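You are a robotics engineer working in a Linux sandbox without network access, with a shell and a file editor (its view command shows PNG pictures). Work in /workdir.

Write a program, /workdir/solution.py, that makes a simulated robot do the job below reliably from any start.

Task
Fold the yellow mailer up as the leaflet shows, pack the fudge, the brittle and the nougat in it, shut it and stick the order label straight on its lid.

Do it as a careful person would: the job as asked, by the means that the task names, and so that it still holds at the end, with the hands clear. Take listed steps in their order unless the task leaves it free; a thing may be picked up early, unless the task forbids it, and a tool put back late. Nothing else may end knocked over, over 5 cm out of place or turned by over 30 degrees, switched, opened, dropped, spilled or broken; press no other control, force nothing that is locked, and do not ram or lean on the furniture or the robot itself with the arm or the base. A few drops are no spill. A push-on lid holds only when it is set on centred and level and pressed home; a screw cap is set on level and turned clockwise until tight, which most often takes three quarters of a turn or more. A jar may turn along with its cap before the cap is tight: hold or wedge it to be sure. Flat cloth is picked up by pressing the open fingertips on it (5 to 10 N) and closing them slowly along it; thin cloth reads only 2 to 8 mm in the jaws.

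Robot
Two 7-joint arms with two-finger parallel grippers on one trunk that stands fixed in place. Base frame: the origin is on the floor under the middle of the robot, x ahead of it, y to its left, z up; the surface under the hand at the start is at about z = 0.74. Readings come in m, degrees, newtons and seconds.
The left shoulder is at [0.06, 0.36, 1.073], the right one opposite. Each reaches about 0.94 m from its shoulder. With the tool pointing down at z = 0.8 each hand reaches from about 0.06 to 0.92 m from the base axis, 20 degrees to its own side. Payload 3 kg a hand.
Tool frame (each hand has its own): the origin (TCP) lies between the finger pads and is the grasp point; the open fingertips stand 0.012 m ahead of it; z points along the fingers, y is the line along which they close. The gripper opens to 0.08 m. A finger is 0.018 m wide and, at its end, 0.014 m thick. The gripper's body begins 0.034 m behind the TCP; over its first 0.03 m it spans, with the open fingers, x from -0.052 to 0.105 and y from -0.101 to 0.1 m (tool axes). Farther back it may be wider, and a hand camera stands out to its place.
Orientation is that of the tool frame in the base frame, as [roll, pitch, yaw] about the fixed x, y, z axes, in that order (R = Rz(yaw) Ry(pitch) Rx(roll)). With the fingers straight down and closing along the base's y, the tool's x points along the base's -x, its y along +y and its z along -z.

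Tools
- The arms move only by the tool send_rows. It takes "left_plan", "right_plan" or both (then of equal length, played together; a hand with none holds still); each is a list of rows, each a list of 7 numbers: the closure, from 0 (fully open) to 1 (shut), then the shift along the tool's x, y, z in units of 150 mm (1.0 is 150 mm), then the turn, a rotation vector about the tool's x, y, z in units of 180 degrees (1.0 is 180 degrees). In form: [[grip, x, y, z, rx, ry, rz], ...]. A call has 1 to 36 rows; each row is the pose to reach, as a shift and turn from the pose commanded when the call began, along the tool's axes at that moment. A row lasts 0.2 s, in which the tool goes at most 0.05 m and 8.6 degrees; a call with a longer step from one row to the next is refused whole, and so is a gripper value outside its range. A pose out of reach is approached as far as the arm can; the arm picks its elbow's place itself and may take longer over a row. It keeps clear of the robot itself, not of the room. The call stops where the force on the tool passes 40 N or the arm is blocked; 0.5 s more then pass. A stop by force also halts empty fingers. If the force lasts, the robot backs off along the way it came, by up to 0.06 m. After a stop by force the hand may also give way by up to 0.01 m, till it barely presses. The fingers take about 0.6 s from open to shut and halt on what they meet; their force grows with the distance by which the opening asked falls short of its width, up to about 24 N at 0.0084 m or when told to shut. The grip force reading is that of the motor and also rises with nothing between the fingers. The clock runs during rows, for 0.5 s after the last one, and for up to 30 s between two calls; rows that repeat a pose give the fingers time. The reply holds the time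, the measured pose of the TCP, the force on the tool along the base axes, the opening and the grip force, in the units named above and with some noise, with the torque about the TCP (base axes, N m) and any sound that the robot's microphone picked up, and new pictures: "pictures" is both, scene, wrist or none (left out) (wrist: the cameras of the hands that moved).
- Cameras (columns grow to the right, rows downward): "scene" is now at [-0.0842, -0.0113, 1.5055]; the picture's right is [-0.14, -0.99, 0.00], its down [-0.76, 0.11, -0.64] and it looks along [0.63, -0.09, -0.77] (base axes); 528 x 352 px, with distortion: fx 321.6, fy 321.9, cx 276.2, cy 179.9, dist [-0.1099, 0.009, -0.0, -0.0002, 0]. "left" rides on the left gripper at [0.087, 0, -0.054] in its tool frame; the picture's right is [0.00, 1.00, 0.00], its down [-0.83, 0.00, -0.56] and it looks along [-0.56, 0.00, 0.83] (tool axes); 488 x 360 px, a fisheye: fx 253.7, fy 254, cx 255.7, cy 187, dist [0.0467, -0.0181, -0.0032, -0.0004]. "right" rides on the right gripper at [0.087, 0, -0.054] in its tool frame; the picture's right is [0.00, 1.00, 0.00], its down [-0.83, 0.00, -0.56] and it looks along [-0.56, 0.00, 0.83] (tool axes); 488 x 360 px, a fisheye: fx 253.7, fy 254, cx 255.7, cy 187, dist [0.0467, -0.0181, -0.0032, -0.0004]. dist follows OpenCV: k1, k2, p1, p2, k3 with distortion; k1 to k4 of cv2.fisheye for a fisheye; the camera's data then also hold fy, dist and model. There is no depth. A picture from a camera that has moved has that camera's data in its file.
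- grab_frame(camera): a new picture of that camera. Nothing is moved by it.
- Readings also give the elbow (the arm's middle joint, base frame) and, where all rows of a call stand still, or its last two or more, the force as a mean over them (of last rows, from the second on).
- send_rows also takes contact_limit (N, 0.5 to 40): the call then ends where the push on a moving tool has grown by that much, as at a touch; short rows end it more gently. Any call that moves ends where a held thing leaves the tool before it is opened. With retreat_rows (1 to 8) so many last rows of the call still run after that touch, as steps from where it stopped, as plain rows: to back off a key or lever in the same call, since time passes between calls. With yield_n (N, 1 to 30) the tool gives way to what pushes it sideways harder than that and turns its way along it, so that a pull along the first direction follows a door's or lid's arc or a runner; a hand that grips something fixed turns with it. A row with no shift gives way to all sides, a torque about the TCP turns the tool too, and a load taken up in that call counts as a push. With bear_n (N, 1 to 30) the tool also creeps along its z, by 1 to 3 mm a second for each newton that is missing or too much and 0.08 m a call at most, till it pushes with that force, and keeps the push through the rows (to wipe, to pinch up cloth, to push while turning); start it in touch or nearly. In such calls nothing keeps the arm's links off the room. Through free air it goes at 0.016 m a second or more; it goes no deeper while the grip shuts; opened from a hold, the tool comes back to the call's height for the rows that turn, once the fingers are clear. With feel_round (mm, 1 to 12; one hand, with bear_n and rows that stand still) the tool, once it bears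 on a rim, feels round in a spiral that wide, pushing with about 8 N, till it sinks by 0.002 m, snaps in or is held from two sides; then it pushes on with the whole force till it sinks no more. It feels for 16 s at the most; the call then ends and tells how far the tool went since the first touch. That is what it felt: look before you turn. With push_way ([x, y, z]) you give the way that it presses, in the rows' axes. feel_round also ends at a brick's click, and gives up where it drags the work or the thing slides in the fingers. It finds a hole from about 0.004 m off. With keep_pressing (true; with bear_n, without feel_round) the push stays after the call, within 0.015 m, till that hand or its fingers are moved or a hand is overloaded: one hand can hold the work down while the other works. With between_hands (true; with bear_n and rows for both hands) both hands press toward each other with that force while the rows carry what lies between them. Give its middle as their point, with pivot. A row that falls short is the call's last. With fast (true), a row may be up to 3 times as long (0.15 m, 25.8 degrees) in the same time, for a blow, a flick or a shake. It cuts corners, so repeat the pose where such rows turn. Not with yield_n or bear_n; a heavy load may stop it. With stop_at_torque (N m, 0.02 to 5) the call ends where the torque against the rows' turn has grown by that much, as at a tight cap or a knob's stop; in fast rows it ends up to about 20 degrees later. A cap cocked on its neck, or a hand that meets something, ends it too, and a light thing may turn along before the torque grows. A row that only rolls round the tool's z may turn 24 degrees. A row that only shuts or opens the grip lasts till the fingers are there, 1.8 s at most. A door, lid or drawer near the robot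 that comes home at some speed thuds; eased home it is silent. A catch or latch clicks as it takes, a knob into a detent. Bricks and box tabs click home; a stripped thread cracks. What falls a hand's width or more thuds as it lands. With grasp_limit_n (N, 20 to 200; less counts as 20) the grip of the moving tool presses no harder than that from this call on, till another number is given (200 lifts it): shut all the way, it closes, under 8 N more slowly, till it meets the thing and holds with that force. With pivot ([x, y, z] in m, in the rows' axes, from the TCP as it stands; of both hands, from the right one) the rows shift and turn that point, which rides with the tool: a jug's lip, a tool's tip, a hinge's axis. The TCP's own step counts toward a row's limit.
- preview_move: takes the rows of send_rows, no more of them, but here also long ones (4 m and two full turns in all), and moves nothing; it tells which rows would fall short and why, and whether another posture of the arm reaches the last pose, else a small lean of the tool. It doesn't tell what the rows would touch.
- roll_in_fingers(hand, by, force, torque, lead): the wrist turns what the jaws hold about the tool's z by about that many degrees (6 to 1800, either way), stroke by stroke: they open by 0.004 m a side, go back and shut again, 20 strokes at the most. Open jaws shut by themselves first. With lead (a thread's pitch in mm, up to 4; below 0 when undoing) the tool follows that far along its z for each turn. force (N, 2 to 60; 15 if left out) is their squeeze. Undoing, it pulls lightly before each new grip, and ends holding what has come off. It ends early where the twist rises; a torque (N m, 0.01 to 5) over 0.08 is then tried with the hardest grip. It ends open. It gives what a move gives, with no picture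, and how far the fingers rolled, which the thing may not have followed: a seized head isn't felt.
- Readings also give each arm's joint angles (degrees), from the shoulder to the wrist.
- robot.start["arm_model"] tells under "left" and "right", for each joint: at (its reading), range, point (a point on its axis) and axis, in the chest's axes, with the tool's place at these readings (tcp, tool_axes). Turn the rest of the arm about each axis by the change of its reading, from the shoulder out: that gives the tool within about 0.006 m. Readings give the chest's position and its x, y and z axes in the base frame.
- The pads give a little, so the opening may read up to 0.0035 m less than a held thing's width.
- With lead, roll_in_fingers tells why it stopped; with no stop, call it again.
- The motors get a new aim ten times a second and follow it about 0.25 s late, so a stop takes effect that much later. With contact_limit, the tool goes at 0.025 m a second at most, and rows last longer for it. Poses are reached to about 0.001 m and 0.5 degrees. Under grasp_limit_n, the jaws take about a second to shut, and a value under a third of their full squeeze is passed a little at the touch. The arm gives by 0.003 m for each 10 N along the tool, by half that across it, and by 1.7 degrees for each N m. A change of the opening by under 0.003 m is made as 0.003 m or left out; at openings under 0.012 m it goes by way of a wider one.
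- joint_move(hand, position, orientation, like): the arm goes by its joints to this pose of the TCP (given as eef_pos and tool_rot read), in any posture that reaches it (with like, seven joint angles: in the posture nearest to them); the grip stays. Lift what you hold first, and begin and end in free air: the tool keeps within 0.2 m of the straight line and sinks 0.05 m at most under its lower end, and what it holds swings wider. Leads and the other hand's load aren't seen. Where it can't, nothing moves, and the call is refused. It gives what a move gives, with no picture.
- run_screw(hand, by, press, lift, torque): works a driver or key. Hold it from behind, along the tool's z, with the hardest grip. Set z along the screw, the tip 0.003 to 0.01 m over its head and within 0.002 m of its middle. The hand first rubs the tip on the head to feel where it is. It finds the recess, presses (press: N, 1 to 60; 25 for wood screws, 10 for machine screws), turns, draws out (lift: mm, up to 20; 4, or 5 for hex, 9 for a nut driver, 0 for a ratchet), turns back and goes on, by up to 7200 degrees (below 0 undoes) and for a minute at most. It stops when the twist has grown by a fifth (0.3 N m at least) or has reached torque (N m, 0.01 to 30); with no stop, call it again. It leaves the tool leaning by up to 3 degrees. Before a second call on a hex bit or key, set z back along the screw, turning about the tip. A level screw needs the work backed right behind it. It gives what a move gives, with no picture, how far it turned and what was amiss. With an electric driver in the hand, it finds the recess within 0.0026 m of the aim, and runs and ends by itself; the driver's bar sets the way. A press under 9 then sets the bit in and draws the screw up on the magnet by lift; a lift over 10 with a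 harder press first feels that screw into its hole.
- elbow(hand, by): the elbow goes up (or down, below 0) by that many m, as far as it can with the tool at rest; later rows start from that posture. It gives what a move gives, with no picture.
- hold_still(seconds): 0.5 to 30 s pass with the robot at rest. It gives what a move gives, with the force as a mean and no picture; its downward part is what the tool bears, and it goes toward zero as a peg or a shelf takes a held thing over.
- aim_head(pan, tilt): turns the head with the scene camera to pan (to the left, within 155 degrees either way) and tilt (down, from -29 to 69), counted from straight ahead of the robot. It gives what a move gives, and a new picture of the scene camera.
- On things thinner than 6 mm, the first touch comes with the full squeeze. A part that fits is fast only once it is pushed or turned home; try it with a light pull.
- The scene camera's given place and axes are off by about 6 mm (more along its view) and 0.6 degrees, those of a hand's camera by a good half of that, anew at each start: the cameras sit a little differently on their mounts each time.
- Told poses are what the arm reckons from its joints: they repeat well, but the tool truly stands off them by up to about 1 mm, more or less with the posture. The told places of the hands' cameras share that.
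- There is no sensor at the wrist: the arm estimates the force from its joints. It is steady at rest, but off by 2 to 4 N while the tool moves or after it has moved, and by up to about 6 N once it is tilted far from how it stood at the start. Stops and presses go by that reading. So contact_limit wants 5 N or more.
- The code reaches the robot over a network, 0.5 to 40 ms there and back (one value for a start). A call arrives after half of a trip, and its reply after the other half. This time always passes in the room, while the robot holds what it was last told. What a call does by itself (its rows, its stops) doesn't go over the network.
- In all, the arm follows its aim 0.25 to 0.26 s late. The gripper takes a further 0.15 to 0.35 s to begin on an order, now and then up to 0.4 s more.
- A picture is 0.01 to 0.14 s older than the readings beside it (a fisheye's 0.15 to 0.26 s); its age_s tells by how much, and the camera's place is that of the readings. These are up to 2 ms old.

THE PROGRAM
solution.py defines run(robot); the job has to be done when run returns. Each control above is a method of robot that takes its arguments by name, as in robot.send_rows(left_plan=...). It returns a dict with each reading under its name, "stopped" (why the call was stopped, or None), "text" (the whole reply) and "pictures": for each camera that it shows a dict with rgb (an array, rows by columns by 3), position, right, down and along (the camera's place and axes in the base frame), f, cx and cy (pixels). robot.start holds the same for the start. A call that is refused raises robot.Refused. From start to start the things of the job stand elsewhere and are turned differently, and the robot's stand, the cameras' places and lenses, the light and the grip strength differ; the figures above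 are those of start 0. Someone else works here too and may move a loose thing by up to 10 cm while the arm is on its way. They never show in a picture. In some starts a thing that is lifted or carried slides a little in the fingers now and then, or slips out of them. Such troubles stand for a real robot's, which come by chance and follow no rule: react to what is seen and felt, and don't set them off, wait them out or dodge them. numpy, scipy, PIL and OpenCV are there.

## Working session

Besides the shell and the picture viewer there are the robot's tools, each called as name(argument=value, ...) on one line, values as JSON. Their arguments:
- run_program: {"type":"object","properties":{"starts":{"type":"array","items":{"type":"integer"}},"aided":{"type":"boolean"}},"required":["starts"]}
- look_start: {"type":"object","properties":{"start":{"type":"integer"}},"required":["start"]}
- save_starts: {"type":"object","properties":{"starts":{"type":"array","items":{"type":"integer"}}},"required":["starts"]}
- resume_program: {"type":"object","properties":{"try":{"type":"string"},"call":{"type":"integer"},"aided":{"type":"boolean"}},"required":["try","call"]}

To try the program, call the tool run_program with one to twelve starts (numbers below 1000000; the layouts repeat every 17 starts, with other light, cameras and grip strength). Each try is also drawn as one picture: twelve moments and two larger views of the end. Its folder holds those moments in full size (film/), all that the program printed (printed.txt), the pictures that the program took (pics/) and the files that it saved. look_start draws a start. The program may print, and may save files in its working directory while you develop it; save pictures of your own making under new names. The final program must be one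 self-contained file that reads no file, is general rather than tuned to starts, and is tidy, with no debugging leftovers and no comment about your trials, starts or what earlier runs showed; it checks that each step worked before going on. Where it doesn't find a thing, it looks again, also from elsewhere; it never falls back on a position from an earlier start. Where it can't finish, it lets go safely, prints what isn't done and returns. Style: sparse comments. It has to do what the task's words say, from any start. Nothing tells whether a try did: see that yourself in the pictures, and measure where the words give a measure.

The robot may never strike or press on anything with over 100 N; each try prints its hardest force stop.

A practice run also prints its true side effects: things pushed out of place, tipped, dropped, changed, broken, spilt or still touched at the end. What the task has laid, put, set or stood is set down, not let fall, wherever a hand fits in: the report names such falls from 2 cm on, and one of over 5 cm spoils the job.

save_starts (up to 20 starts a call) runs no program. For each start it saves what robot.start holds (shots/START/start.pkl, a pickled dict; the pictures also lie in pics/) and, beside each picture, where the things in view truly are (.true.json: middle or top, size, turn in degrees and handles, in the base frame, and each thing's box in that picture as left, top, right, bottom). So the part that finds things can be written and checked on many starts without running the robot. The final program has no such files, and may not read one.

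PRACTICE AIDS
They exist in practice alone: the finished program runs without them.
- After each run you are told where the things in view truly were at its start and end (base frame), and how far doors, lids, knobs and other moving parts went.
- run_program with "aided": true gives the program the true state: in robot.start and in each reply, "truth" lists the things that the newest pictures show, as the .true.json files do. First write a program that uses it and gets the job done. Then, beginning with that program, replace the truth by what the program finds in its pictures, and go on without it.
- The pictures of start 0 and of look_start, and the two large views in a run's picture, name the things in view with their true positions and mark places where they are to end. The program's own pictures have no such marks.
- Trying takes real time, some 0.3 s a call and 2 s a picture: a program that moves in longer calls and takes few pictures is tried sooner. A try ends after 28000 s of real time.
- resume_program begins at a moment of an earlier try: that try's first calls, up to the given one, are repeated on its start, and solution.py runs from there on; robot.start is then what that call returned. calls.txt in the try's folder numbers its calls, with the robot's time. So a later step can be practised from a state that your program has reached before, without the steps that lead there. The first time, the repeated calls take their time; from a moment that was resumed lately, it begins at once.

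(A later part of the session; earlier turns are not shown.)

run_program(starts=[0,1,3,4,5,8,9,10,12,13,15,16], aided=true)

```text
start 0: the program ran to its end; ended at 718 s after 431 calls; force stops 2, the hardest at 40 N; side effects: none; picture: runs/066_start0/film.png
truly, at the start (base frame, m): yellow mailer middle [0.667, -0.172, 0.741], turned 67.0 degrees; fudge middle [0.442, 0.135, 0.748], turned 175.0 degrees; yellow mailer inside top [0.663, -0.17, 0.743], turned 67.0 degrees; brittle middle [0.559, 0.17, 0.748], turned 162.0 degrees; nougat middle [0.637, 0.235, 0.748], turned 87.0 degrees; order label middle [0.476, -0.45, 0.815], turned -90.0 degrees; yellow mailer right inner wall middle [0.743, 0.006, 0.741], turned to 0.0 degrees (shut 90.0, open 0.0); yellow mailer right back ear middle [0.634, -0.026, 0.741], turned to 0.0 degrees (shut 90.0, open 0.0); yellow mailer right lid wing middle [0.547, -0.002, 0.741], turned to 0.0 degrees (shut 90.0, open 0.0); yellow mailer right wall top middle [0.73, -0.024, 0.741], turned to 0.0 degrees (shut 90.0, open 0.0); yellow mailer right outer wall middle [0.717, -0.054, 0.741], turned to -0.0 degrees (shut 90.0, open 0.0); label feeder middle [0.519, -0.45, 0.777], turned -90.0 degrees; yellow mailer left back ear middle [0.539, -0.249, 0.741], turned to 0.0 degrees (shut 90.0, open 0.0); yellow mailer left lid wing middle [0.461, -0.202, 0.741], turned to 0.0 degrees (shut 90.0, open 0.0); yellow mailer left wall top middle [0.603, -0.32, 0.741], turned to 0.0 degrees (shut 90.0, open 0.0); yellow mailer left inner wall middle [0.59, -0.349, 0.741], turned to 0.0 degrees (shut 90.0, open 0.0)
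truly, at the end (base frame, m): yellow mailer middle [0.478, 0.034, 0.741], turned -61.0 degrees; fudge middle [0.555, 0.475, 0.748], turned 174.0 degrees; yellow mailer inside top [0.481, 0.036, 0.743], turned -61.0 degrees; brittle middle [0.448, 0.416, 0.748], turned 162.0 degrees; nougat middle [0.69, 0.431, 0.748], turned 88.0 degrees; order label middle [0.476, -0.45, 0.815], turned -90.0 degrees; label feeder middle [0.519, -0.45, 0.777], turned -90.0 degrees; yellow mailer left lid wing middle [0.479, 0.159, 0.859], turned to 1.5 degrees (shut 90.0, open 0.0); yellow mailer left inner wall middle [0.384, 0.203, 0.742], turned to 0.5 degrees (shut 90.0, open 0.0); yellow mailer left back ear middle [0.48, 0.172, 0.769], turned to -19.1 degrees (shut 90.0, open 0.0); yellow mailer left wall top middle [0.399, 0.174, 0.742], turned to 0.4 degrees (shut 90.0, open 0.0); yellow mailer left outer wall middle [0.415, 0.146, 0.742], turned to 0.1 degrees (shut 90.0, open 0.0); yellow mailer tuck flap middle [0.534, 0.065, 0.941], turned to -0.6 degrees (shut 90.0, open 0.0)
truly, parts that move: yellow mailer right inner wall turns from 90 (shut) to 0 (open) degrees: 0 at the start, 0 to 111.6 on the way, 59.9 at the end; yellow mailer right back ear turns from 90 (shut) to 0 (open) degrees: 0 at the start, -43 to 127.7 on the way, 72.1 at the end; yellow mailer right lid wing turns from 90 (shut) to 0 (open) degrees: 0 at the start, 0 to 0.1 on the way, 0.1 at the end; yellow mailer right wall top turns from 90 (shut) to 0 (open) degrees: 0 at the start, 0 to 97.6 on the way, 38.8 at the end; yellow mailer right outer wall turns from 90 (shut) to 0 (open) degrees: -0 at the start, -0 to 90.5 on the way, 15.1 at the end; yellow mailer left back ear turns from 90 (shut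) to 0 (open) degrees: 0 at the start, -43 to 0.1 on the way, -19.1 at the end; yellow mailer left lid wing turns from 90 (shut) to 0 (open) degrees: 0 at the start, 0 to 6.6 on the way, 1.5 at the end; yellow mailer left wall top turns from 90 (shut) to 0 (open) degrees: 0 at the start, -0.1 to 1.6 on the way, 0.4 at the end
Not done (a side wall does not latch): fold the side walls, pack the sweets, shut the mailer, stick the label on

start 1: the program ran to its end; ended at 1070 s after 729 calls; force stops 6, the hardest at 40 N; side effects: none; picture: runs/066_start1/film.png
truly, at the start (base frame, m): yellow mailer middle [0.448, 0.045, 0.741], turned -98.0 degrees; fudge middle [0.524, 0.357, 0.748], turned -118.0 degrees; yellow mailer inside top [0.452, 0.044, 0.743], turned -98.0 degrees; brittle middle [0.658, 0.246, 0.748], turned -119.0 degrees; nougat middle [0.367, 0.327, 0.748], turned 128.0 degrees; order label middle [0.411, -0.335, 0.815], turned -90.0 degrees; yellow mailer left inner wall middle [0.474, 0.236, 0.741], turned to 0.0 degrees (shut 90.0, open 0.0); yellow mailer left wall top middle [0.47, 0.204, 0.741], turned to 0.0 degrees (shut 90.0, open 0.0); yellow mailer left outer wall middle [0.466, 0.172, 0.741], turned to -0.0 degrees (shut 90.0, open 0.0); yellow mailer left back ear middle [0.551, 0.153, 0.741], turned to 0.0 degrees (shut 90.0, open 0.0); yellow mailer right lid wing middle [0.609, -0.087, 0.741], turned to 0.0 degrees (shut 90.0, open 0.0); yellow mailer right back ear middle [0.519, -0.087, 0.741], turned to 0.0 degrees (shut 90.0, open 0.0); yellow mailer left front ear middle [0.378, 0.176, 0.741], turned to -0.0 degrees (shut 90.0, open 0.0); yellow mailer lid middle [0.622, 0.021, 0.741], turned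 to -0.0 degrees (shut 90.0, open 0.0); yellow mailer left lid wing middle [0.638, 0.129, 0.741], turned to 0.0 degrees (shut 90.0, open 0.0); yellow mailer tuck flap middle [0.705, 0.01, 0.741], turned to -0.0 degrees (shut 90.0, open 0.0)
truly, at the end (base frame, m): order label middle [0.411, -0.335, 0.815], turned -90.0 degrees; label feeder middle [0.454, -0.335, 0.777], turned -90.0 degrees
truly, parts that move: yellow mailer left inner wall turns from 90 (shut) to 0 (open) degrees: 0 at the start, 0 to 111.2 on the way, 91.6 at the end; yellow mailer left wall top turns from 90 (shut) to 0 (open) degrees: 0 at the start, 0 to 98.2 on the way, 87.7 at the end; yellow mailer left outer wall turns from 90 (shut) to 0 (open) degrees: -0 at the start, -0 to 90.4 on the way, 89.5 at the end; yellow mailer left back ear turns from 90 (shut) to 0 (open) degrees: 0 at the start, -50.7 to 134 on the way, 89.5 at the end; yellow mailer right lid wing turns from 90 (shut) to 0 (open) degrees: 0 at the start, -1 to 157.7 on the way, 91.4 at the end; yellow mailer right back ear turns from 90 (shut) to 0 (open) degrees: 0 at the start, -50.7 to 127.2 on the way, 89.5 at the end; yellow mailer left front ear turns from 90 (shut) to 0 (open) degrees: -0 at the start, -57.3 to 143.5 on the way, 89.5 at the end; yellow mailer lid turns from 90 (shut) to 0 (open) degrees: -0 at the start, -28.2 to 91.4 on the way, 91.4 at the end
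Not done (the card does not stay folded): shut the mailer, stick the label on

start 3: the program ran to its end; ended at 692 s after 431 calls; force stops 2, the hardest at 40 N; side effects: none; picture: runs/066_start3/film.png
truly, at the start (base frame, m): yellow mailer middle [0.605, 0.025, 0.741], turned -128.0 degrees; fudge middle [0.521, 0.269, 0.748], turned 133.0 degrees; yellow mailer inside top [0.608, 0.023, 0.743], turned -128.0 degrees; brittle middle [0.753, 0.376, 0.748], turned 63.0 degrees; nougat middle [0.67, 0.332, 0.748], turned 104.0 degrees; order label middle [0.496, -0.343, 0.815], turned -89.0 degrees; yellow mailer left front ear middle [0.61, 0.174, 0.741], turned to -0.0 degrees (shut 90.0, open 0.0); yellow mailer left inner wall middle [0.723, 0.178, 0.741], turned to 0.0 degrees (shut 90.0, open 0.0); yellow mailer left wall top middle [0.703, 0.153, 0.741], turned to 0.0 degrees (shut 90.0, open 0.0); label feeder middle [0.539, -0.343, 0.777], turned -89.0 degrees; yellow mailer left outer wall middle [0.683, 0.127, 0.741], turned to -0.0 degrees (shut 90.0, open 0.0); yellow mailer right back ear middle [0.6, -0.124, 0.741], turned to 0.0 degrees (shut 90.0, open 0.0); yellow mailer right lid wing middle [0.679, -0.169, 0.741], turned to 0.0 degrees (shut 90.0, open 0.0); yellow mailer right inner wall middle [0.487, -0.128, 0.741], turned to 0.0 degrees (shut 90.0, open 0.0); yellow mailer right wall top middle [0.507, -0.102, 0.741], turned to 0.0 degrees (shut 90.0, open 0.0); yellow mailer right outer wall middle [0.527, -0.076, 0.741], turned to -0.0 degrees (shut 90.0, open 0.0)
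truly, at the end (base frame, m): yellow mailer middle [0.504, 0.147, 0.741], turned -89.0 degrees; fudge middle [0.524, 0.476, 0.748], turned 132.0 degrees; yellow mailer inside top [0.508, 0.147, 0.743], turned -89.0 degrees; brittle middle [0.753, 0.376, 0.748], turned 63.0 degrees; nougat middle [0.63, 0.415, 0.748], turned 105.0 degrees; order label middle [0.496, -0.343, 0.815], turned -89.0 degrees; label feeder middle [0.539, -0.343, 0.777], turned -89.0 degrees; yellow mailer left lid wing middle [0.559, 0.257, 0.859], turned to 1.5 degrees (shut 90.0, open 0.0); yellow mailer left inner wall middle [0.499, 0.34, 0.742], turned to 0.7 degrees (shut 90.0, open 0.0); yellow mailer left front ear middle [0.432, 0.265, 0.769], turned to -17.6 degrees (shut 90.0, open 0.0); yellow mailer left wall top middle [0.5, 0.308, 0.742], turned to 0.6 degrees (shut 90.0, open 0.0); yellow mailer left outer wall middle [0.501, 0.275, 0.742], turned to 0.0 degrees (shut 90.0, open 0.0); yellow mailer left back ear middle [0.57, 0.269, 0.769], turned to -18.2 degrees (shut 90.0, open 0.0); yellow mailer tuck flap middle [0.557, 0.148, 0.941], turned to -1.0 degrees (shut 90.0, open 0.0); yellow mailer lid middle [0.562, 0.149, 0.858], turned to 6.5 degrees (shut 90.0, open 0.0); yellow mailer front wall middle [0.443, 0.146, 0.771], turned to 85.7 degrees (shut 90.0, open 0.0)
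truly, parts that move: yellow mailer left front ear turns from 90 (shut) to 0 (open) degrees: -0 at the start, -37.7 to -0 on the way, -17.6 at the end; yellow mailer left inner wall turns from 90 (shut) to 0 (open) degrees: 0 at the start, 0 to 1.2 on the way, 0.7 at the end; yellow mailer left wall top turns from 90 (shut) to 0 (open) degrees: 0 at the start, 0 to 1.5 on the way, 0.6 at the end; yellow mailer left outer wall turns from 90 (shut) to 0 (open) degrees: -0 at the start, -0 to 6.3 on the way, 0 at the end; yellow mailer right back ear turns from 90 (shut) to 0 (open) degrees: 0 at the start, -44 to 129.6 on the way, 72.4 at the end; yellow mailer right lid wing turns from 90 (shut) to 0 (open) degrees: 0 at the start, -0.4 to 0.1 on the way, -0.4 at the end; yellow mailer right inner wall turns from 90 (shut) to 0 (open) degrees: 0 at the start, 0 to 111.7 on the way, 44.7 at the end; yellow mailer right wall top turns from 90 (shut) to 0 (open) degrees: 0 at the start, -0.1 to 102.7 on the way, 52.9 at the end
Not done (a side wall does not latch): fold the side walls, pack the sweets, shut the mailer, stick the label on

start 4: the program ran to its end; ended at 698 s after 428 calls; force stops 8, the hardest at 49 N; side effects: none; picture: runs/066_start4/film.png
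truly, at the start (base frame, m): yellow mailer middle [0.574, 0.106, 0.741], turned -108.0 degrees; fudge middle [0.719, 0.424, 0.748], turned 169.0 degrees; yellow mailer inside top [0.578, 0.104, 0.743], turned -108.0 degrees; brittle middle [0.425, 0.297, 0.748], turned -116.0 degrees; nougat middle [0.564, 0.4, 0.748], turned 142.0 degrees; order label middle [0.695, -0.242, 0.815], turned -107.0 degrees; yellow mailer right inner wall middle [0.514, -0.078, 0.741], turned to 0.0 degrees (shut 90.0, open 0.0); yellow mailer right wall top middle [0.524, -0.047, 0.741], turned to 0.0 degrees (shut 90.0, open 0.0); yellow mailer right outer wall middle [0.534, -0.016, 0.741], turned to -0.0 degrees (shut 90.0, open 0.0); yellow mailer right back ear middle [0.619, -0.037, 0.741], turned to 0.0 degrees (shut 90.0, open 0.0); yellow mailer left front ear middle [0.529, 0.248, 0.741], turned to -0.0 degrees (shut 90.0, open 0.0); yellow mailer right front ear middle [0.454, 0.018, 0.741], turned to -0.0 degrees (shut 90.0, open 0.0); yellow mailer right lid wing middle [0.708, -0.053, 0.741], turned to 0.0 degrees (shut 90.0, open 0.0); yellow mailer left inner wall middle [0.634, 0.289, 0.741], turned to 0.0 degrees (shut 90.0, open 0.0); label feeder middle [0.736, -0.254, 0.777], turned -107.0 degrees; yellow mailer left wall top middle [0.624, 0.259, 0.741], turned to 0.0 degrees (shut 90.0, open 0.0)
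truly, at the end (base frame, m): yellow mailer middle [0.526, 0.07, 0.741], turned -80.0 degrees; fudge middle [0.719, 0.424, 0.748], turned 169.0 degrees; yellow mailer inside top [0.53, 0.071, 0.743], turned -80.0 degrees; brittle middle [0.422, 0.298, 0.748], turned -118.0 degrees; nougat middle [0.524, 0.445, 0.748], turned 142.0 degrees; order label middle [0.695, -0.242, 0.815], turned -107.0 degrees; yellow mailer left inner wall middle [0.492, 0.26, 0.742], turned to 0.7 degrees (shut 90.0, open 0.0); yellow mailer left lid wing middle [0.555, 0.186, 0.858], turned to 1.4 degrees (shut 90.0, open 0.0); yellow mailer left wall top middle [0.498, 0.228, 0.742], turned to 0.6 degrees (shut 90.0, open 0.0); yellow mailer left front ear middle [0.433, 0.172, 0.77], turned to -33.2 degrees (shut 90.0, open 0.0); yellow mailer left outer wall middle [0.504, 0.196, 0.741], turned to -0.0 degrees (shut 90.0, open 0.0); yellow mailer left back ear middle [0.57, 0.2, 0.77], turned to -17.1 degrees (shut 90.0, open 0.0); yellow mailer tuck flap middle [0.564, 0.077, 0.94], turned to -0.9 degrees (shut 90.0, open 0.0)
truly, parts that move: yellow mailer right inner wall turns from 90 (shut) to 0 (open) degrees: 0 at the start, -0.2 to 112.1 on the way, 51.5 at the end; yellow mailer right wall top turns from 90 (shut) to 0 (open) degrees: 0 at the start, -0.2 to 109.4 on the way, 52.2 at the end; yellow mailer right outer wall turns from 90 (shut) to 0 (open) degrees: -0 at the start, -0 to 90.5 on the way, 52 at the end; yellow mailer right back ear turns from 90 (shut) to 0 (open) degrees: 0 at the start, -43 to 143.4 on the way, 88.2 at the end; yellow mailer left front ear turns from 90 (shut) to 0 (open) degrees: -0 at the start, -61.6 to 0.1 on the way, -33.2 at the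 end; yellow mailer right front ear turns from 90 (shut) to 0 (open) degrees: -0 at the start, -61.6 to 145.9 on the way, 86.4 at the end; yellow mailer right lid wing turns from 90 (shut) to 0 (open) degrees: 0 at the start, -1 to 0.1 on the way, -0.8 at the end; yellow mailer left inner wall turns from 90 (shut) to 0 (open) degrees: 0 at the start, 0 to 1 on the way, 0.7 at the end
Not done (a side wall does not latch): fold the side walls, pack the sweets, shut the mailer, stick the label on

start 5: the program ran to its end; ended at 786 s after 505 calls; force stops 11, the hardest at 48 N; side effects: none; picture: runs/066_start5/film.png
truly, at the start (base frame, m): yellow mailer middle [0.553, -0.051, 0.741], turned -121.0 degrees; fudge middle [0.465, 0.278, 0.748], turned 129.0 degrees; yellow mailer inside top [0.556, -0.053, 0.743], turned -121.0 degrees; brittle middle [0.669, 0.245, 0.748], turned 178.0 degrees; nougat middle [0.722, 0.14, 0.748], turned -38.0 degrees; order label middle [0.581, -0.374, 0.815], turned -67.0 degrees; label feeder middle [0.621, -0.357, 0.777], turned -67.0 degrees; yellow mailer right lid wing middle [0.647, -0.236, 0.741], turned to 0.0 degrees (shut 90.0, open 0.0); yellow mailer right back ear middle [0.564, -0.2, 0.741], turned to 0.0 degrees (shut 90.0, open 0.0); yellow mailer left front ear middle [0.541, 0.098, 0.741], turned to -0.0 degrees (shut 90.0, open 0.0); yellow mailer right wall top middle [0.469, -0.189, 0.741], turned to 0.0 degrees (shut 90.0, open 0.0); yellow mailer right inner wall middle [0.452, -0.216, 0.741], turned to 0.0 degrees (shut 90.0, open 0.0); yellow mailer right outer wall middle [0.486, -0.161, 0.741], turned to -0.0 degrees (shut 90.0, open 0.0); yellow mailer lid middle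 [0.703, -0.142, 0.741], turned to -0.0 degrees (shut 90.0, open 0.0); yellow mailer back wall middle [0.629, -0.097, 0.741], turned to -0.0 degrees (shut 90.0, open 0.0); yellow mailer left inner wall middle [0.653, 0.114, 0.741], turned to 0.0 degrees (shut 90.0, open 0.0)
truly, at the end (base frame, m): yellow mailer middle [0.521, 0.082, 0.741], turned -78.0 degrees; fudge middle [0.419, 0.432, 0.748], turned 129.0 degrees; yellow mailer inside top [0.525, 0.083, 0.743], turned -78.0 degrees; brittle middle [0.644, 0.537, 0.748], turned 179.0 degrees; nougat middle [0.539, 0.49, 0.748], turned -38.0 degrees; order label middle [0.581, -0.374, 0.815], turned -67.0 degrees; label feeder middle [0.621, -0.357, 0.777], turned -67.0 degrees; yellow mailer left lid wing middle [0.547, 0.199, 0.858], turned to 1.5 degrees (shut 90.0, open 0.0); yellow mailer left inner wall middle [0.482, 0.272, 0.742], turned to 0.7 degrees (shut 90.0, open 0.0); yellow mailer left wall top middle [0.488, 0.24, 0.742], turned to 0.6 degrees (shut 90.0, open 0.0); yellow mailer left front ear middle [0.426, 0.183, 0.77], turned to -29.5 degrees (shut 90.0, open 0.0); yellow mailer left back ear middle [0.561, 0.213, 0.77], turned to -15.9 degrees (shut 90.0, open 0.0); yellow mailer left outer wall middle [0.495, 0.208, 0.742], turned to 0.1 degrees (shut 90.0, open 0.0); yellow mailer tuck flap middle [0.559, 0.09, 0.94], turned to -0.9 degrees (shut 90.0, open 0.0)
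truly, parts that move: yellow mailer right lid wing turns from 90 (shut) to 0 (open) degrees: 0 at the start, -0.3 to 0.1 on the way, -0.1 at the end; yellow mailer right back ear turns from 90 (shut) to 0 (open) degrees: 0 at the start, -41.2 to 142.2 on the way, 88 at the end; yellow mailer left front ear turns from 90 (shut) to 0 (open) degrees: -0 at the start, -56.3 to 0.1 on the way, -29.5 at the end; yellow mailer right wall top turns from 90 (shut) to 0 (open) degrees: 0 at the start, 0 to 97.2 on the way, 54.8 at the end; yellow mailer right inner wall turns from 90 (shut) to 0 (open) degrees: 0 at the start, 0 to 111.8 on the way, 48 at the end; yellow mailer right outer wall turns from 90 (shut) to 0 (open) degrees: -0 at the start, -0 to 90.5 on the way, 51.7 at the end; yellow mailer lid turns from 90 (shut) to 0 (open) degrees: -0 at the start, -0 to 17.9 on the way, 6.1 at the end; yellow mailer back wall turns from 90 (shut) to 0 (open) degrees: -0 at the start, -0 to 151.3 on the way, 91.8 at the end
Not done (a side wall does not latch): fold the side walls, pack the sweets, shut the mailer, stick the label on

start 8: the program ran to its end; ended at 1101 s after 733 calls; force stops 2, the hardest at 40 N; side effects: none; picture: runs/066_start8/film.png
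truly, at the start (base frame, m): yellow mailer middle [0.556, 0.114, 0.741], turned 174.0 degrees; fudge middle [0.411, 0.294, 0.748], turned 172.0 degrees; yellow mailer inside top [0.556, 0.11, 0.743], turned 174.0 degrees; brittle middle [0.407, 0.403, 0.748], turned -26.0 degrees; nougat middle [0.603, 0.367, 0.748], turned -37.0 degrees; order label middle [0.624, -0.232, 0.815], turned -113.0 degrees; yellow mailer right lid wing middle [0.429, -0.05, 0.741], turned to 0.0 degrees (shut 90.0, open 0.0); yellow mailer lid middle [0.537, -0.061, 0.741], turned to -0.0 degrees (shut 90.0, open 0.0); yellow mailer tuck flap middle [0.528, -0.144, 0.741], turned to -0.0 degrees (shut 90.0, open 0.0); yellow mailer back wall middle [0.546, 0.025, 0.741], turned to -0.0 degrees (shut 90.0, open 0.0); yellow mailer right back ear middle [0.426, 0.04, 0.741], turned to 0.0 degrees (shut 90.0, open 0.0); yellow mailer left lid wing middle [0.645, -0.074, 0.741], turned to 0.0 degrees (shut 90.0, open 0.0); yellow mailer right outer wall middle [0.429, 0.127, 0.741], turned to -0.0 degrees (shut 90.0, open 0.0); yellow mailer left back ear middle [0.667, 0.014, 0.741], turned to 0.0 degrees (shut 90.0, open 0.0); yellow mailer right wall top middle [0.396, 0.131, 0.741], turned to 0.0 degrees (shut 90.0, open 0.0); yellow mailer right inner wall middle [0.364, 0.134, 0.741], turned to 0.0 degrees (shut 90.0, open 0.0)
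truly, at the end (base frame, m): order label middle [0.527, 0.069, 0.8], turned -91.0 degrees; yellow mailer left wall top middle [0.531, 0.188, 0.8], turned to 90.9 degrees (shut 90.0, open 0.0); yellow mailer left outer wall middle [0.531, 0.191, 0.771], turned to 89.5 degrees (shut 90.0, open 0.0); yellow mailer left inner wall middle [0.531, 0.184, 0.771], turned to 88.4 degrees (shut 90.0, open 0.0); yellow mailer left lid wing middle [0.531, 0.18, 0.776], turned to 90.8 degrees (shut 90.0, open 0.0); label feeder middle [0.664, -0.249, 0.777], turned -113.0 degrees
truly, parts that move: yellow mailer right lid wing turns from 90 (shut) to 0 (open) degrees: 0 at the start, -0.3 to 157.6 on the way, 91 at the end; yellow mailer lid turns from 90 (shut) to 0 (open) degrees: -0 at the start, -27.8 to 91.5 on the way, 91.5 at the end; yellow mailer tuck flap turns from 90 (shut) to 0 (open) degrees: -0 at the start, -1.1 to 110.3 on the way, 88 at the end; yellow mailer back wall turns from 90 (shut) to 0 (open) degrees: -0 at the start, -0 to 152.7 on the way, 90.8 at the end; yellow mailer right back ear turns from 90 (shut) to 0 (open) degrees: 0 at the start, -46.8 to 127.7 on the way, 89.5 at the end; yellow mailer left lid wing turns from 90 (shut) to 0 (open) degrees: 0 at the start, 0 to 157.3 on the way, 90.8 at the end; yellow mailer right outer wall turns from 90 (shut) to 0 (open) degrees: -0 at the start, -0 to 90.5 on the way, 89.5 at the end; yellow mailer left back ear turns from 90 (shut) to 0 (open) degrees: 0 at the start, -46.8 to 133.8 on the way, 89.5 at the end

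start 9: the program ran to its end; ended at 669 s after 414 calls; force stops 3, the hardest at 40 N; side effects: none; picture: runs/066_start9/film.png
truly, at the start (base frame, m): yellow mailer middle [0.629, -0.001, 0.741], turned -172.0 degrees; fudge middle [0.499, 0.239, 0.748], turned 129.0 degrees; yellow mailer inside top [0.629, -0.005, 0.743], turned -172.0 degrees; brittle middle [0.656, 0.316, 0.748], turned -70.0 degrees; nougat middle [0.496, 0.387, 0.748], turned 102.0 degrees; order label middle [0.46, -0.359, 0.815], turned -112.0 degrees; yellow mailer right back ear middle [0.522, -0.105, 0.741], turned to 0.0 degrees (shut 90.0, open 0.0); yellow mailer right lid wing middle [0.547, -0.192, 0.741], turned to 0.0 degrees (shut 90.0, open 0.0); yellow mailer right outer wall middle [0.502, -0.02, 0.741], turned to -0.0 degrees (shut 90.0, open 0.0); yellow mailer back wall middle [0.642, -0.089, 0.741], turned to -0.0 degrees (shut 90.0, open 0.0); yellow mailer right wall top middle [0.469, -0.025, 0.741], turned to 0.0 degrees (shut 90.0, open 0.0); yellow mailer right inner wall middle [0.437, -0.029, 0.741], turned to 0.0 degrees (shut 90.0, open 0.0); yellow mailer lid middle [0.654, -0.175, 0.741], turned to -0.0 degrees (shut 90.0, open 0.0); yellow mailer right front ear middle [0.496, 0.068, 0.741], turned to -0.0 degrees (shut 90.0, open 0.0); yellow mailer tuck flap middle [0.666, -0.257, 0.741], turned to -0.0 degrees (shut 90.0, open 0.0); yellow mailer front wall middle [0.616, 0.086, 0.741], turned to 0.0 degrees (shut 90.0, open 0.0)
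truly, at the end (base frame, m): yellow mailer middle [0.504, 0.077, 0.741], turned -64.0 degrees; fudge middle [0.42, 0.476, 0.748], turned 129.0 degrees; yellow mailer inside top [0.508, 0.079, 0.743], turned -64.0 degrees; brittle middle [0.66, 0.418, 0.748], turned -68.0 degrees; nougat middle [0.496, 0.387, 0.748], turned 102.0 degrees; order label middle [0.46, -0.359, 0.815], turned -112.0 degrees; label feeder middle [0.5, -0.376, 0.777], turned -112.0 degrees; yellow mailer left lid wing middle [0.511, 0.202, 0.859], turned to 1.4 degrees (shut 90.0, open 0.0); yellow mailer left inner wall middle [0.418, 0.25, 0.742], turned to 0.5 degrees (shut 90.0, open 0.0); yellow mailer left back ear middle [0.513, 0.215, 0.769], turned to -19.1 degrees (shut 90.0, open 0.0); yellow mailer left wall top middle [0.433, 0.221, 0.742], turned to 0.4 degrees (shut 90.0, open 0.0); yellow mailer left outer wall middle [0.447, 0.192, 0.742], turned to 0.2 degrees (shut 90.0, open 0.0); yellow mailer tuck flap middle [0.559, 0.104, 0.941], turned to -1.1 degrees (shut 90.0, open 0.0); yellow mailer left front ear middle [0.389, 0.153, 0.769], turned to -21.3 degrees (shut 90.0, open 0.0); yellow mailer lid middle [0.56, 0.105, 0.858], turned to 5.1 degrees (shut 90.0, open 0.0)
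truly, parts that move: yellow mailer right back ear turns from 90 (shut) to 0 (open) degrees: 0 at the start, -45.1 to 126.9 on the way, 71.4 at the end; yellow mailer right lid wing turns from 90 (shut) to 0 (open) degrees: 0 at the start, -0.3 to 0.1 on the way, 0.1 at the end; yellow mailer right outer wall turns from 90 (shut) to 0 (open) degrees: -0 at the start, -0 to 90.5 on the way, 14.7 at the end; yellow mailer back wall turns from 90 (shut) to 0 (open) degrees: -0 at the start, -0 to 152.3 on the way, 86 at the end; yellow mailer right wall top turns from 90 (shut) to 0 (open) degrees: 0 at the start, -0.1 to 96.1 on the way, 28.6 at the end; yellow mailer right inner wall turns from 90 (shut) to 0 (open) degrees: 0 at the start, -0.1 to 118.6 on the way, 69.7 at the end; yellow mailer lid turns from 90 (shut) to 0 (open) degrees: -0 at the start, -0 to 17 on the way, 5.1 at the end; yellow mailer right front ear turns from 90 (shut) to 0 (open) degrees: -0 at the start, -44.3 to 143.6 on the way, 73.4 at the end
Not done (a side wall does not latch): fold the side walls, pack the sweets, shut the mailer, stick the label on

start 10: the program ran to its end; ended at 716 s after 445 calls; force stops 9, the hardest at 47 N; side effects: none; picture: runs/066_start10/film.png
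truly, at the start (base frame, m): yellow mailer middle [0.602, -0.125, 0.741], turned -116.0 degrees; fudge middle [0.742, 0.16, 0.748], turned -169.0 degrees; yellow mailer inside top [0.606, -0.126, 0.743], turned -116.0 degrees; brittle middle [0.523, 0.164, 0.748], turned 145.0 degrees; nougat middle [0.525, 0.255, 0.748], turned 105.0 degrees; order label middle [0.646, -0.436, 0.815], turned -65.0 degrees; yellow mailer right inner wall middle [0.517, -0.298, 0.741], turned to 0.0 degrees (shut 90.0, open 0.0); yellow mailer right wall top middle [0.531, -0.269, 0.741], turned to 0.0 degrees (shut 90.0, open 0.0); label feeder middle [0.685, -0.418, 0.777], turned -65.0 degrees; yellow mailer right outer wall middle [0.546, -0.24, 0.741], turned to -0.0 degrees (shut 90.0, open 0.0); yellow mailer right back ear middle [0.627, -0.272, 0.741], turned to 0.0 degrees (shut 90.0, open 0.0); yellow mailer right front ear middle [0.471, -0.195, 0.741], turned to -0.0 degrees (shut 90.0, open 0.0); yellow mailer right lid wing middle [0.713, -0.3, 0.741], turned to 0.0 degrees (shut 90.0, open 0.0); yellow mailer left front ear middle [0.577, 0.022, 0.741], turned to -0.0 degrees (shut 90.0, open 0.0); yellow mailer left inner wall middle [0.687, 0.049, 0.741], turned to 0.0 degrees (shut 90.0, open 0.0); yellow mailer left wall top middle [0.673, 0.02, 0.741], turned to 0.0 degrees (shut 90.0, open 0.0)
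truly, at the end (base frame, m): yellow mailer middle [0.541, 0.006, 0.741], turned -77.0 degrees; fudge middle [0.644, 0.459, 0.748], turned -168.0 degrees; yellow mailer inside top [0.545, 0.007, 0.743], turned -77.0 degrees; brittle middle [0.524, 0.401, 0.748], turned 144.0 degrees; nougat middle [0.54, 0.505, 0.748], turned 105.0 degrees; order label middle [0.646, -0.436, 0.815], turned -65.0 degrees; label feeder middle [0.685, -0.418, 0.777], turned -65.0 degrees; yellow mailer left inner wall middle [0.498, 0.194, 0.742], turned to 0.7 degrees (shut 90.0, open 0.0); yellow mailer left lid wing middle [0.567, 0.123, 0.859], turned to 1.4 degrees (shut 90.0, open 0.0); yellow mailer left wall top middle [0.505, 0.162, 0.742], turned to 0.6 degrees (shut 90.0, open 0.0)
truly, parts that move: yellow mailer right inner wall turns from 90 (shut) to 0 (open) degrees: 0 at the start, 0 to 110.8 on the way, 7.2 at the end; yellow mailer right wall top turns from 90 (shut) to 0 (open) degrees: 0 at the start, 0 to 108.1 on the way, 66.6 at the end; yellow mailer right outer wall turns from 90 (shut) to 0 (open) degrees: -0 at the start, -0 to 90.5 on the way, 51.5 at the end; yellow mailer right back ear turns from 90 (shut) to 0 (open) degrees: 0 at the start, -39.8 to 130.4 on the way, 86.5 at the end; yellow mailer right front ear turns from 90 (shut) to 0 (open) degrees: -0 at the start, -59.6 to 145.1 on the way, 86.7 at the end; yellow mailer right lid wing turns from 90 (shut) to 0 (open) degrees: 0 at the start, -1 to 0.1 on the way, -1 at the end; yellow mailer left front ear turns from 90 (shut) to 0 (open) degrees: -0 at the start, -59.6 to 0.1 on the way, -31.9 at the end; yellow mailer left inner wall turns from 90 (shut) to 0 (open) degrees: 0 at the start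, 0 to 1.1 on the way, 0.7 at the end
Not done (a side wall does not latch): fold the side walls, pack the sweets, shut the mailer, stick the label on

start 12: the program ran to its end; ended at 636 s after 372 calls; force stops 5, the hardest at 49 N; side effects: none; picture: runs/066_start12/film.png
truly, at the start (base frame, m): yellow mailer middle [0.667, -0.107, 0.741], turned 29.0 degrees; fudge middle [0.415, 0.31, 0.748], turned 67.0 degrees; yellow mailer inside top [0.665, -0.103, 0.743], turned 29.0 degrees; brittle middle [0.59, 0.259, 0.748], turned -151.0 degrees; nougat middle [0.722, 0.172, 0.748], turned -19.0 degrees; order label middle [0.686, -0.4, 0.815], turned -57.0 degrees; yellow mailer tuck flap middle [0.542, 0.12, 0.741], turned to -0.0 degrees (shut 90.0, open 0.0); yellow mailer left front ear middle [0.604, -0.242, 0.741], turned to -0.0 degrees (shut 90.0, open 0.0); yellow mailer left wall top middle [0.527, -0.185, 0.741], turned to 0.0 degrees (shut 90.0, open 0.0); yellow mailer left inner wall middle [0.498, -0.2, 0.741], turned to 0.0 degrees (shut 90.0, open 0.0); yellow mailer left outer wall middle [0.555, -0.169, 0.741], turned to -0.0 degrees (shut 90.0, open 0.0); yellow mailer lid middle [0.582, 0.047, 0.741], turned to -0.0 degrees (shut 90.0, open 0.0); label feeder middle [0.722, -0.376, 0.777], turned -57.0 degrees; yellow mailer front wall middle [0.71, -0.184, 0.741], turned to 0.0 degrees (shut 90.0, open 0.0); yellow mailer left lid wing middle [0.487, -0.005, 0.741], turned to 0.0 degrees (shut 90.0, open 0.0); yellow mailer left back ear middle [0.519, -0.089, 0.741], turned to 0.0 degrees (shut 90.0, open 0.0)
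truly, at the end (base frame, m): yellow mailer middle [0.545, 0.007, 0.741], turned -78.0 degrees; fudge middle [0.415, 0.31, 0.748], turned 67.0 degrees; yellow mailer inside top [0.549, 0.007, 0.743], turned -78.0 degrees; brittle middle [0.674, 0.444, 0.748], turned -153.0 degrees; nougat middle [0.57, 0.505, 0.748], turned -20.0 degrees; order label middle [0.686, -0.4, 0.815], turned -57.0 degrees; yellow mailer left inner wall middle [0.506, 0.196, 0.742], turned to 0.6 degrees (shut 90.0, open 0.0); label feeder middle [0.722, -0.376, 0.777], turned -57.0 degrees; yellow mailer left lid wing middle [0.571, 0.123, 0.858], turned to 1.5 degrees (shut 90.0, open 0.0); yellow mailer left wall top middle [0.512, 0.164, 0.742], turned to 0.5 degrees (shut 90.0, open 0.0)
truly, parts that move: yellow mailer tuck flap turns from 90 (shut) to 0 (open) degrees: -0 at the start, -2 to 4.8 on the way, -0.8 at the end; yellow mailer left front ear turns from 90 (shut) to 0 (open) degrees: -0 at the start, -61.1 to -0 on the way, -32.8 at the end; yellow mailer left wall top turns from 90 (shut) to 0 (open) degrees: 0 at the start, -0.1 to 1.5 on the way, 0.5 at the end; yellow mailer left inner wall turns from 90 (shut) to 0 (open) degrees: 0 at the start, 0 to 1 on the way, 0.6 at the end; yellow mailer left outer wall turns from 90 (shut) to 0 (open) degrees: -0 at the start, -0 to 6.6 on the way, 0.1 at the end; yellow mailer lid turns from 90 (shut) to 0 (open) degrees: -0 at the start, -0 to 18.4 on the way, 6.7 at the end; yellow mailer front wall turns from 90 (shut) to 0 (open) degrees: 0 at the start, 0 to 155.6 on the way, 89.7 at the end; yellow mailer left lid wing turns from 90 (shut) to 0 (open) degrees: 0 at the start, 0 to 6.5 on the way, 1.5 at the end
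Not done (a side wall does not latch): fold the side walls, pack the sweets, shut the mailer, stick the label on

start 13: the program ran to its end; ended at 1111 s after 764 calls; force stops 8, the hardest at 40 N; side effects: none; picture: runs/066_start13/film.png
truly, at the start (base frame, m): yellow mailer middle [0.513, -0.006, 0.741], turned -80.0 degrees; fudge middle [0.341, 0.352, 0.748], turned -143.0 degrees; yellow mailer inside top [0.517, -0.006, 0.743], turned -80.0 degrees; brittle middle [0.439, 0.277, 0.748], turned 96.0 degrees; nougat middle [0.618, 0.277, 0.748], turned 159.0 degrees; order label middle [0.351, -0.399, 0.815], turned -67.0 degrees; yellow mailer left inner wall middle [0.48, 0.184, 0.741], turned to 0.0 degrees (shut 90.0, open 0.0); yellow mailer left wall top middle [0.485, 0.152, 0.741], turned to 0.0 degrees (shut 90.0, open 0.0); yellow mailer left outer wall middle [0.491, 0.12, 0.741], turned to -0.0 degrees (shut 90.0, open 0.0); yellow mailer right inner wall middle [0.546, -0.197, 0.741], turned to 0.0 degrees (shut 90.0, open 0.0); yellow mailer left back ear middle [0.578, 0.128, 0.741], turned to 0.0 degrees (shut 90.0, open 0.0); yellow mailer right wall top middle [0.54, -0.165, 0.741], turned to 0.0 degrees (shut 90.0, open 0.0); yellow mailer right back ear middle [0.619, -0.111, 0.741], turned to 0.0 degrees (shut 90.0, open 0.0); leaflet middle [0.803, 0.344, 0.873], turned -89.0 degrees; yellow mailer right outer wall middle [0.534, -0.133, 0.741], turned to -0.0 degrees (shut 90.0, open 0.0); yellow mailer left front ear middle [0.406, 0.098, 0.741], turned to -0.0 degrees (shut 90.0, open 0.0)
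truly, at the end (base frame, m): order label middle [0.538, -0.064, 0.8], turned -91.0 degrees; label feeder middle [0.391, -0.382, 0.777], turned -67.0 degrees; yellow mailer right wall top middle [0.537, -0.133, 0.801], turned to 88.2 degrees (shut 90.0, open 0.0)
truly, parts that move: yellow mailer left inner wall turns from 90 (shut) to 0 (open) degrees: 0 at the start, 0 to 111.6 on the way, 88 at the end; yellow mailer left wall top turns from 90 (shut) to 0 (open) degrees: 0 at the start, -0.1 to 98.2 on the way, 91.3 at the end; yellow mailer left outer wall turns from 90 (shut) to 0 (open) degrees: -0 at the start, -0 to 90.4 on the way, 89.5 at the end; yellow mailer right inner wall turns from 90 (shut) to 0 (open) degrees: 0 at the start, 0 to 109.6 on the way, 91.1 at the end; yellow mailer left back ear turns from 90 (shut) to 0 (open) degrees: 0 at the start, -49.7 to 134.6 on the way, 89.5 at the end; yellow mailer right wall top turns from 90 (shut) to 0 (open) degrees: 0 at the start, 0 to 97.9 on the way, 88.2 at the end; yellow mailer right back ear turns from 90 (shut) to 0 (open) degrees: 0 at the start, -49.7 to 128.9 on the way, 89.5 at the end; yellow mailer right outer wall turns from 90 (shut) to 0 (open) degrees: -0 at the start, -0 to 90.5 on the way, 89.5 at the end

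start 15: the program ran to its end; ended at 995 s after 657 calls; force stops 0; side effects: none; picture: runs/066_start15/film.png
truly, at the start (base frame, m): yellow mailer middle [0.508, -0.095, 0.741], turned 21.0 degrees; fudge middle [0.407, 0.266, 0.748], turned -147.0 degrees; yellow mailer inside top [0.506, -0.091, 0.743], turned 21.0 degrees; brittle middle [0.647, 0.191, 0.748], turned -97.0 degrees; nougat middle [0.67, 0.103, 0.748], turned -178.0 degrees; order label middle [0.586, -0.423, 0.815], turned -99.0 degrees; yellow mailer left front ear middle [0.427, -0.221, 0.741], turned to -0.0 degrees (shut 90.0, open 0.0); yellow mailer front wall middle [0.54, -0.177, 0.741], turned to 0.0 degrees (shut 90.0, open 0.0); yellow mailer right lid wing middle [0.545, 0.109, 0.741], turned to 0.0 degrees (shut 90.0, open 0.0); yellow mailer left outer wall middle [0.389, -0.142, 0.741], turned to -0.0 degrees (shut 90.0, open 0.0); yellow mailer left wall top middle [0.358, -0.154, 0.741], turned to -0.0 degrees (shut 90.0, open 0.0); yellow mailer tuck flap middle [0.413, 0.146, 0.741], turned to -0.0 degrees (shut 90.0, open 0.0); yellow mailer left inner wall middle [0.328, -0.166, 0.741], turned to 0.0 degrees (shut 90.0, open 0.0); yellow mailer lid middle [0.444, 0.068, 0.741], turned to -0.0 degrees (shut 90.0, open 0.0); label feeder middle [0.629, -0.43, 0.777], turned -99.0 degrees; yellow mailer right back ear middle [0.589, 0.03, 0.741], turned to 0.0 degrees (shut 90.0, open 0.0)
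truly, at the end (base frame, m): order label middle [0.534, 0.009, 0.8], turned -89.0 degrees; label feeder middle [0.629, -0.43, 0.777], turned -99.0 degrees; yellow mailer left wall top middle [0.53, 0.128, 0.801], turned to 89.2 degrees (shut 90.0, open 0.0)
truly, parts that move: yellow mailer left front ear turns from 90 (shut) to 0 (open) degrees: -0 at the start, -61.2 to 145.6 on the way, 89.5 at the end; yellow mailer front wall turns from 90 (shut) to 0 (open) degrees: 0 at the start, 0 to 156.1 on the way, 89.4 at the end; yellow mailer right lid wing turns from 90 (shut) to 0 (open) degrees: 0 at the start, -0.2 to 158.1 on the way, 90.9 at the end; yellow mailer left outer wall turns from 90 (shut) to 0 (open) degrees: -0 at the start, -0 to 90.4 on the way, 89.5 at the end; yellow mailer left wall top turns from 90 (shut) to 0 (open) degrees: -0 at the start, -0.2 to 98.8 on the way, 89.2 at the end; yellow mailer tuck flap turns from 90 (shut) to 0 (open) degrees: -0 at the start, -1.4 to 110.4 on the way, 88 at the end; yellow mailer left inner wall turns from 90 (shut) to 0 (open) degrees: 0 at the start, 0 to 109.3 on the way, 90.1 at the end; yellow mailer lid turns from 90 (shut) to 0 (open) degrees: -0 at the start, -28.1 to 91.5 on the way, 91.5 at the end

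start 16: the program ran to its end; ended at 1081 s after 737 calls; force stops 2, the hardest at 40 N; side effects: none; picture: runs/066_start16/film.png
truly, at the start (base frame, m): yellow mailer middle [0.526, -0.074, 0.741], turned -32.0 degrees; fudge middle [0.608, 0.236, 0.748], turned 21.0 degrees; yellow mailer inside top [0.528, -0.071, 0.743], turned -32.0 degrees; brittle middle [0.72, 0.244, 0.748], turned 122.0 degrees; nougat middle [0.488, 0.343, 0.748], turned -16.0 degrees; order label middle [0.619, -0.331, 0.815], turned -86.0 degrees; yellow mailer right front ear middle [0.582, -0.212, 0.741], turned to -0.0 degrees (shut 90.0, open 0.0); yellow mailer right outer wall middle [0.634, -0.142, 0.741], turned to -0.0 degrees (shut 90.0, open 0.0); yellow mailer front wall middle [0.479, -0.149, 0.741], turned to 0.0 degrees (shut 90.0, open 0.0); yellow mailer right wall top middle [0.662, -0.16, 0.741], turned to 0.0 degrees (shut 90.0, open 0.0); yellow mailer left lid wing middle [0.528, 0.133, 0.741], turned to 0.0 degrees (shut 90.0, open 0.0); label feeder middle [0.662, -0.328, 0.777], turned -86.0 degrees; yellow mailer right inner wall middle [0.69, -0.177, 0.741], turned to 0.0 degrees (shut 90.0, open 0.0); yellow mailer right back ear middle [0.675, -0.065, 0.741], turned to 0.0 degrees (shut 90.0, open 0.0); yellow mailer left back ear middle [0.47, 0.064, 0.741], turned to 0.0 degrees (shut 90.0, open 0.0); yellow mailer back wall middle [0.573, 0.001, 0.741], turned to -0.0 degrees (shut 90.0, open 0.0)
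truly, at the end (base frame, m): order label middle [0.555, -0.004, 0.8], turned -89.0 degrees; label feeder middle [0.662, -0.328, 0.777], turned -86.0 degrees
truly, parts that move: yellow mailer right front ear turns from 90 (shut) to 0 (open) degrees: -0 at the start, -59 to 145 on the way, 89.5 at the end; yellow mailer right outer wall turns from 90 (shut) to 0 (open) degrees: -0 at the start, -0 to 90.5 on the way, 89.5 at the end; yellow mailer front wall turns from 90 (shut) to 0 (open) degrees: 0 at the start, 0 to 155 on the way, 89.4 at the end; yellow mailer right wall top turns from 90 (shut) to 0 (open) degrees: 0 at the start, 0 to 97.9 on the way, 90.9 at the end; yellow mailer left lid wing turns from 90 (shut) to 0 (open) degrees: 0 at the start, 0 to 154.9 on the way, 89 at the end; yellow mailer right inner wall turns from 90 (shut) to 0 (open) degrees: 0 at the start, 0 to 106.5 on the way, 88.4 at the end; yellow mailer right back ear turns from 90 (shut) to 0 (open) degrees: 0 at the start, -46 to 126.2 on the way, 89.5 at the end; yellow mailer left back ear turns from 90 (shut) to 0 (open) degrees: 0 at the start, -46 to 135.1 on the way, 89.5 at the end
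```

```bash
cd /workdir; ls; cat lg; wc -l src/*.py dev/dbg.py; ls runs | tail -15
```

```text
__pycache__
dev
fk
lf
lg
mk
pics
runs
shots
solution.py
src
start0
v
#!/bin/bash
# lg START [regex]: log of the latest run on that start (RUN=nnn for another)
d=$(ls -d /workdir/runs/${RUN}*_start$1 | tail -1); echo $d
grep -E "${2:-.}" $d/log.txt | grep -v '^  ' | sed -E 's/ out of reach, approached as far as the arm can//; s/; the commanded pose is now the measured one//; s/ \(the readings are from after the stop\)//; s/the arm would meet //g; s/ degrees//g; s/short by //g; s/ rt=[0-9]+//; s/\/nan//g' | if [ -z "$P" ]; then sed -E 's/ g[0-9.\/]+//g; s/ ([LR])\[[^]]*\] F/ \1/g'; else cat; fi | cut -c1-${W:-190}
  227 src/a_motion.py
  239 src/b_vision.py
  110 src/b_vthings.py
  254 src/c_fold.py
  197 src/d_lid.py
  101 src/e_plan.py
  294 src/f_job.py
  240 src/g_steps.py
   73 dev/dbg.py
 1735 total
065_start1
065_start13
065_start9
066_start0
066_start1
066_start10
066_start12
066_start13
066_start15
066_start16
066_start3
066_start4
066_start5
066_start8
066_start9
```

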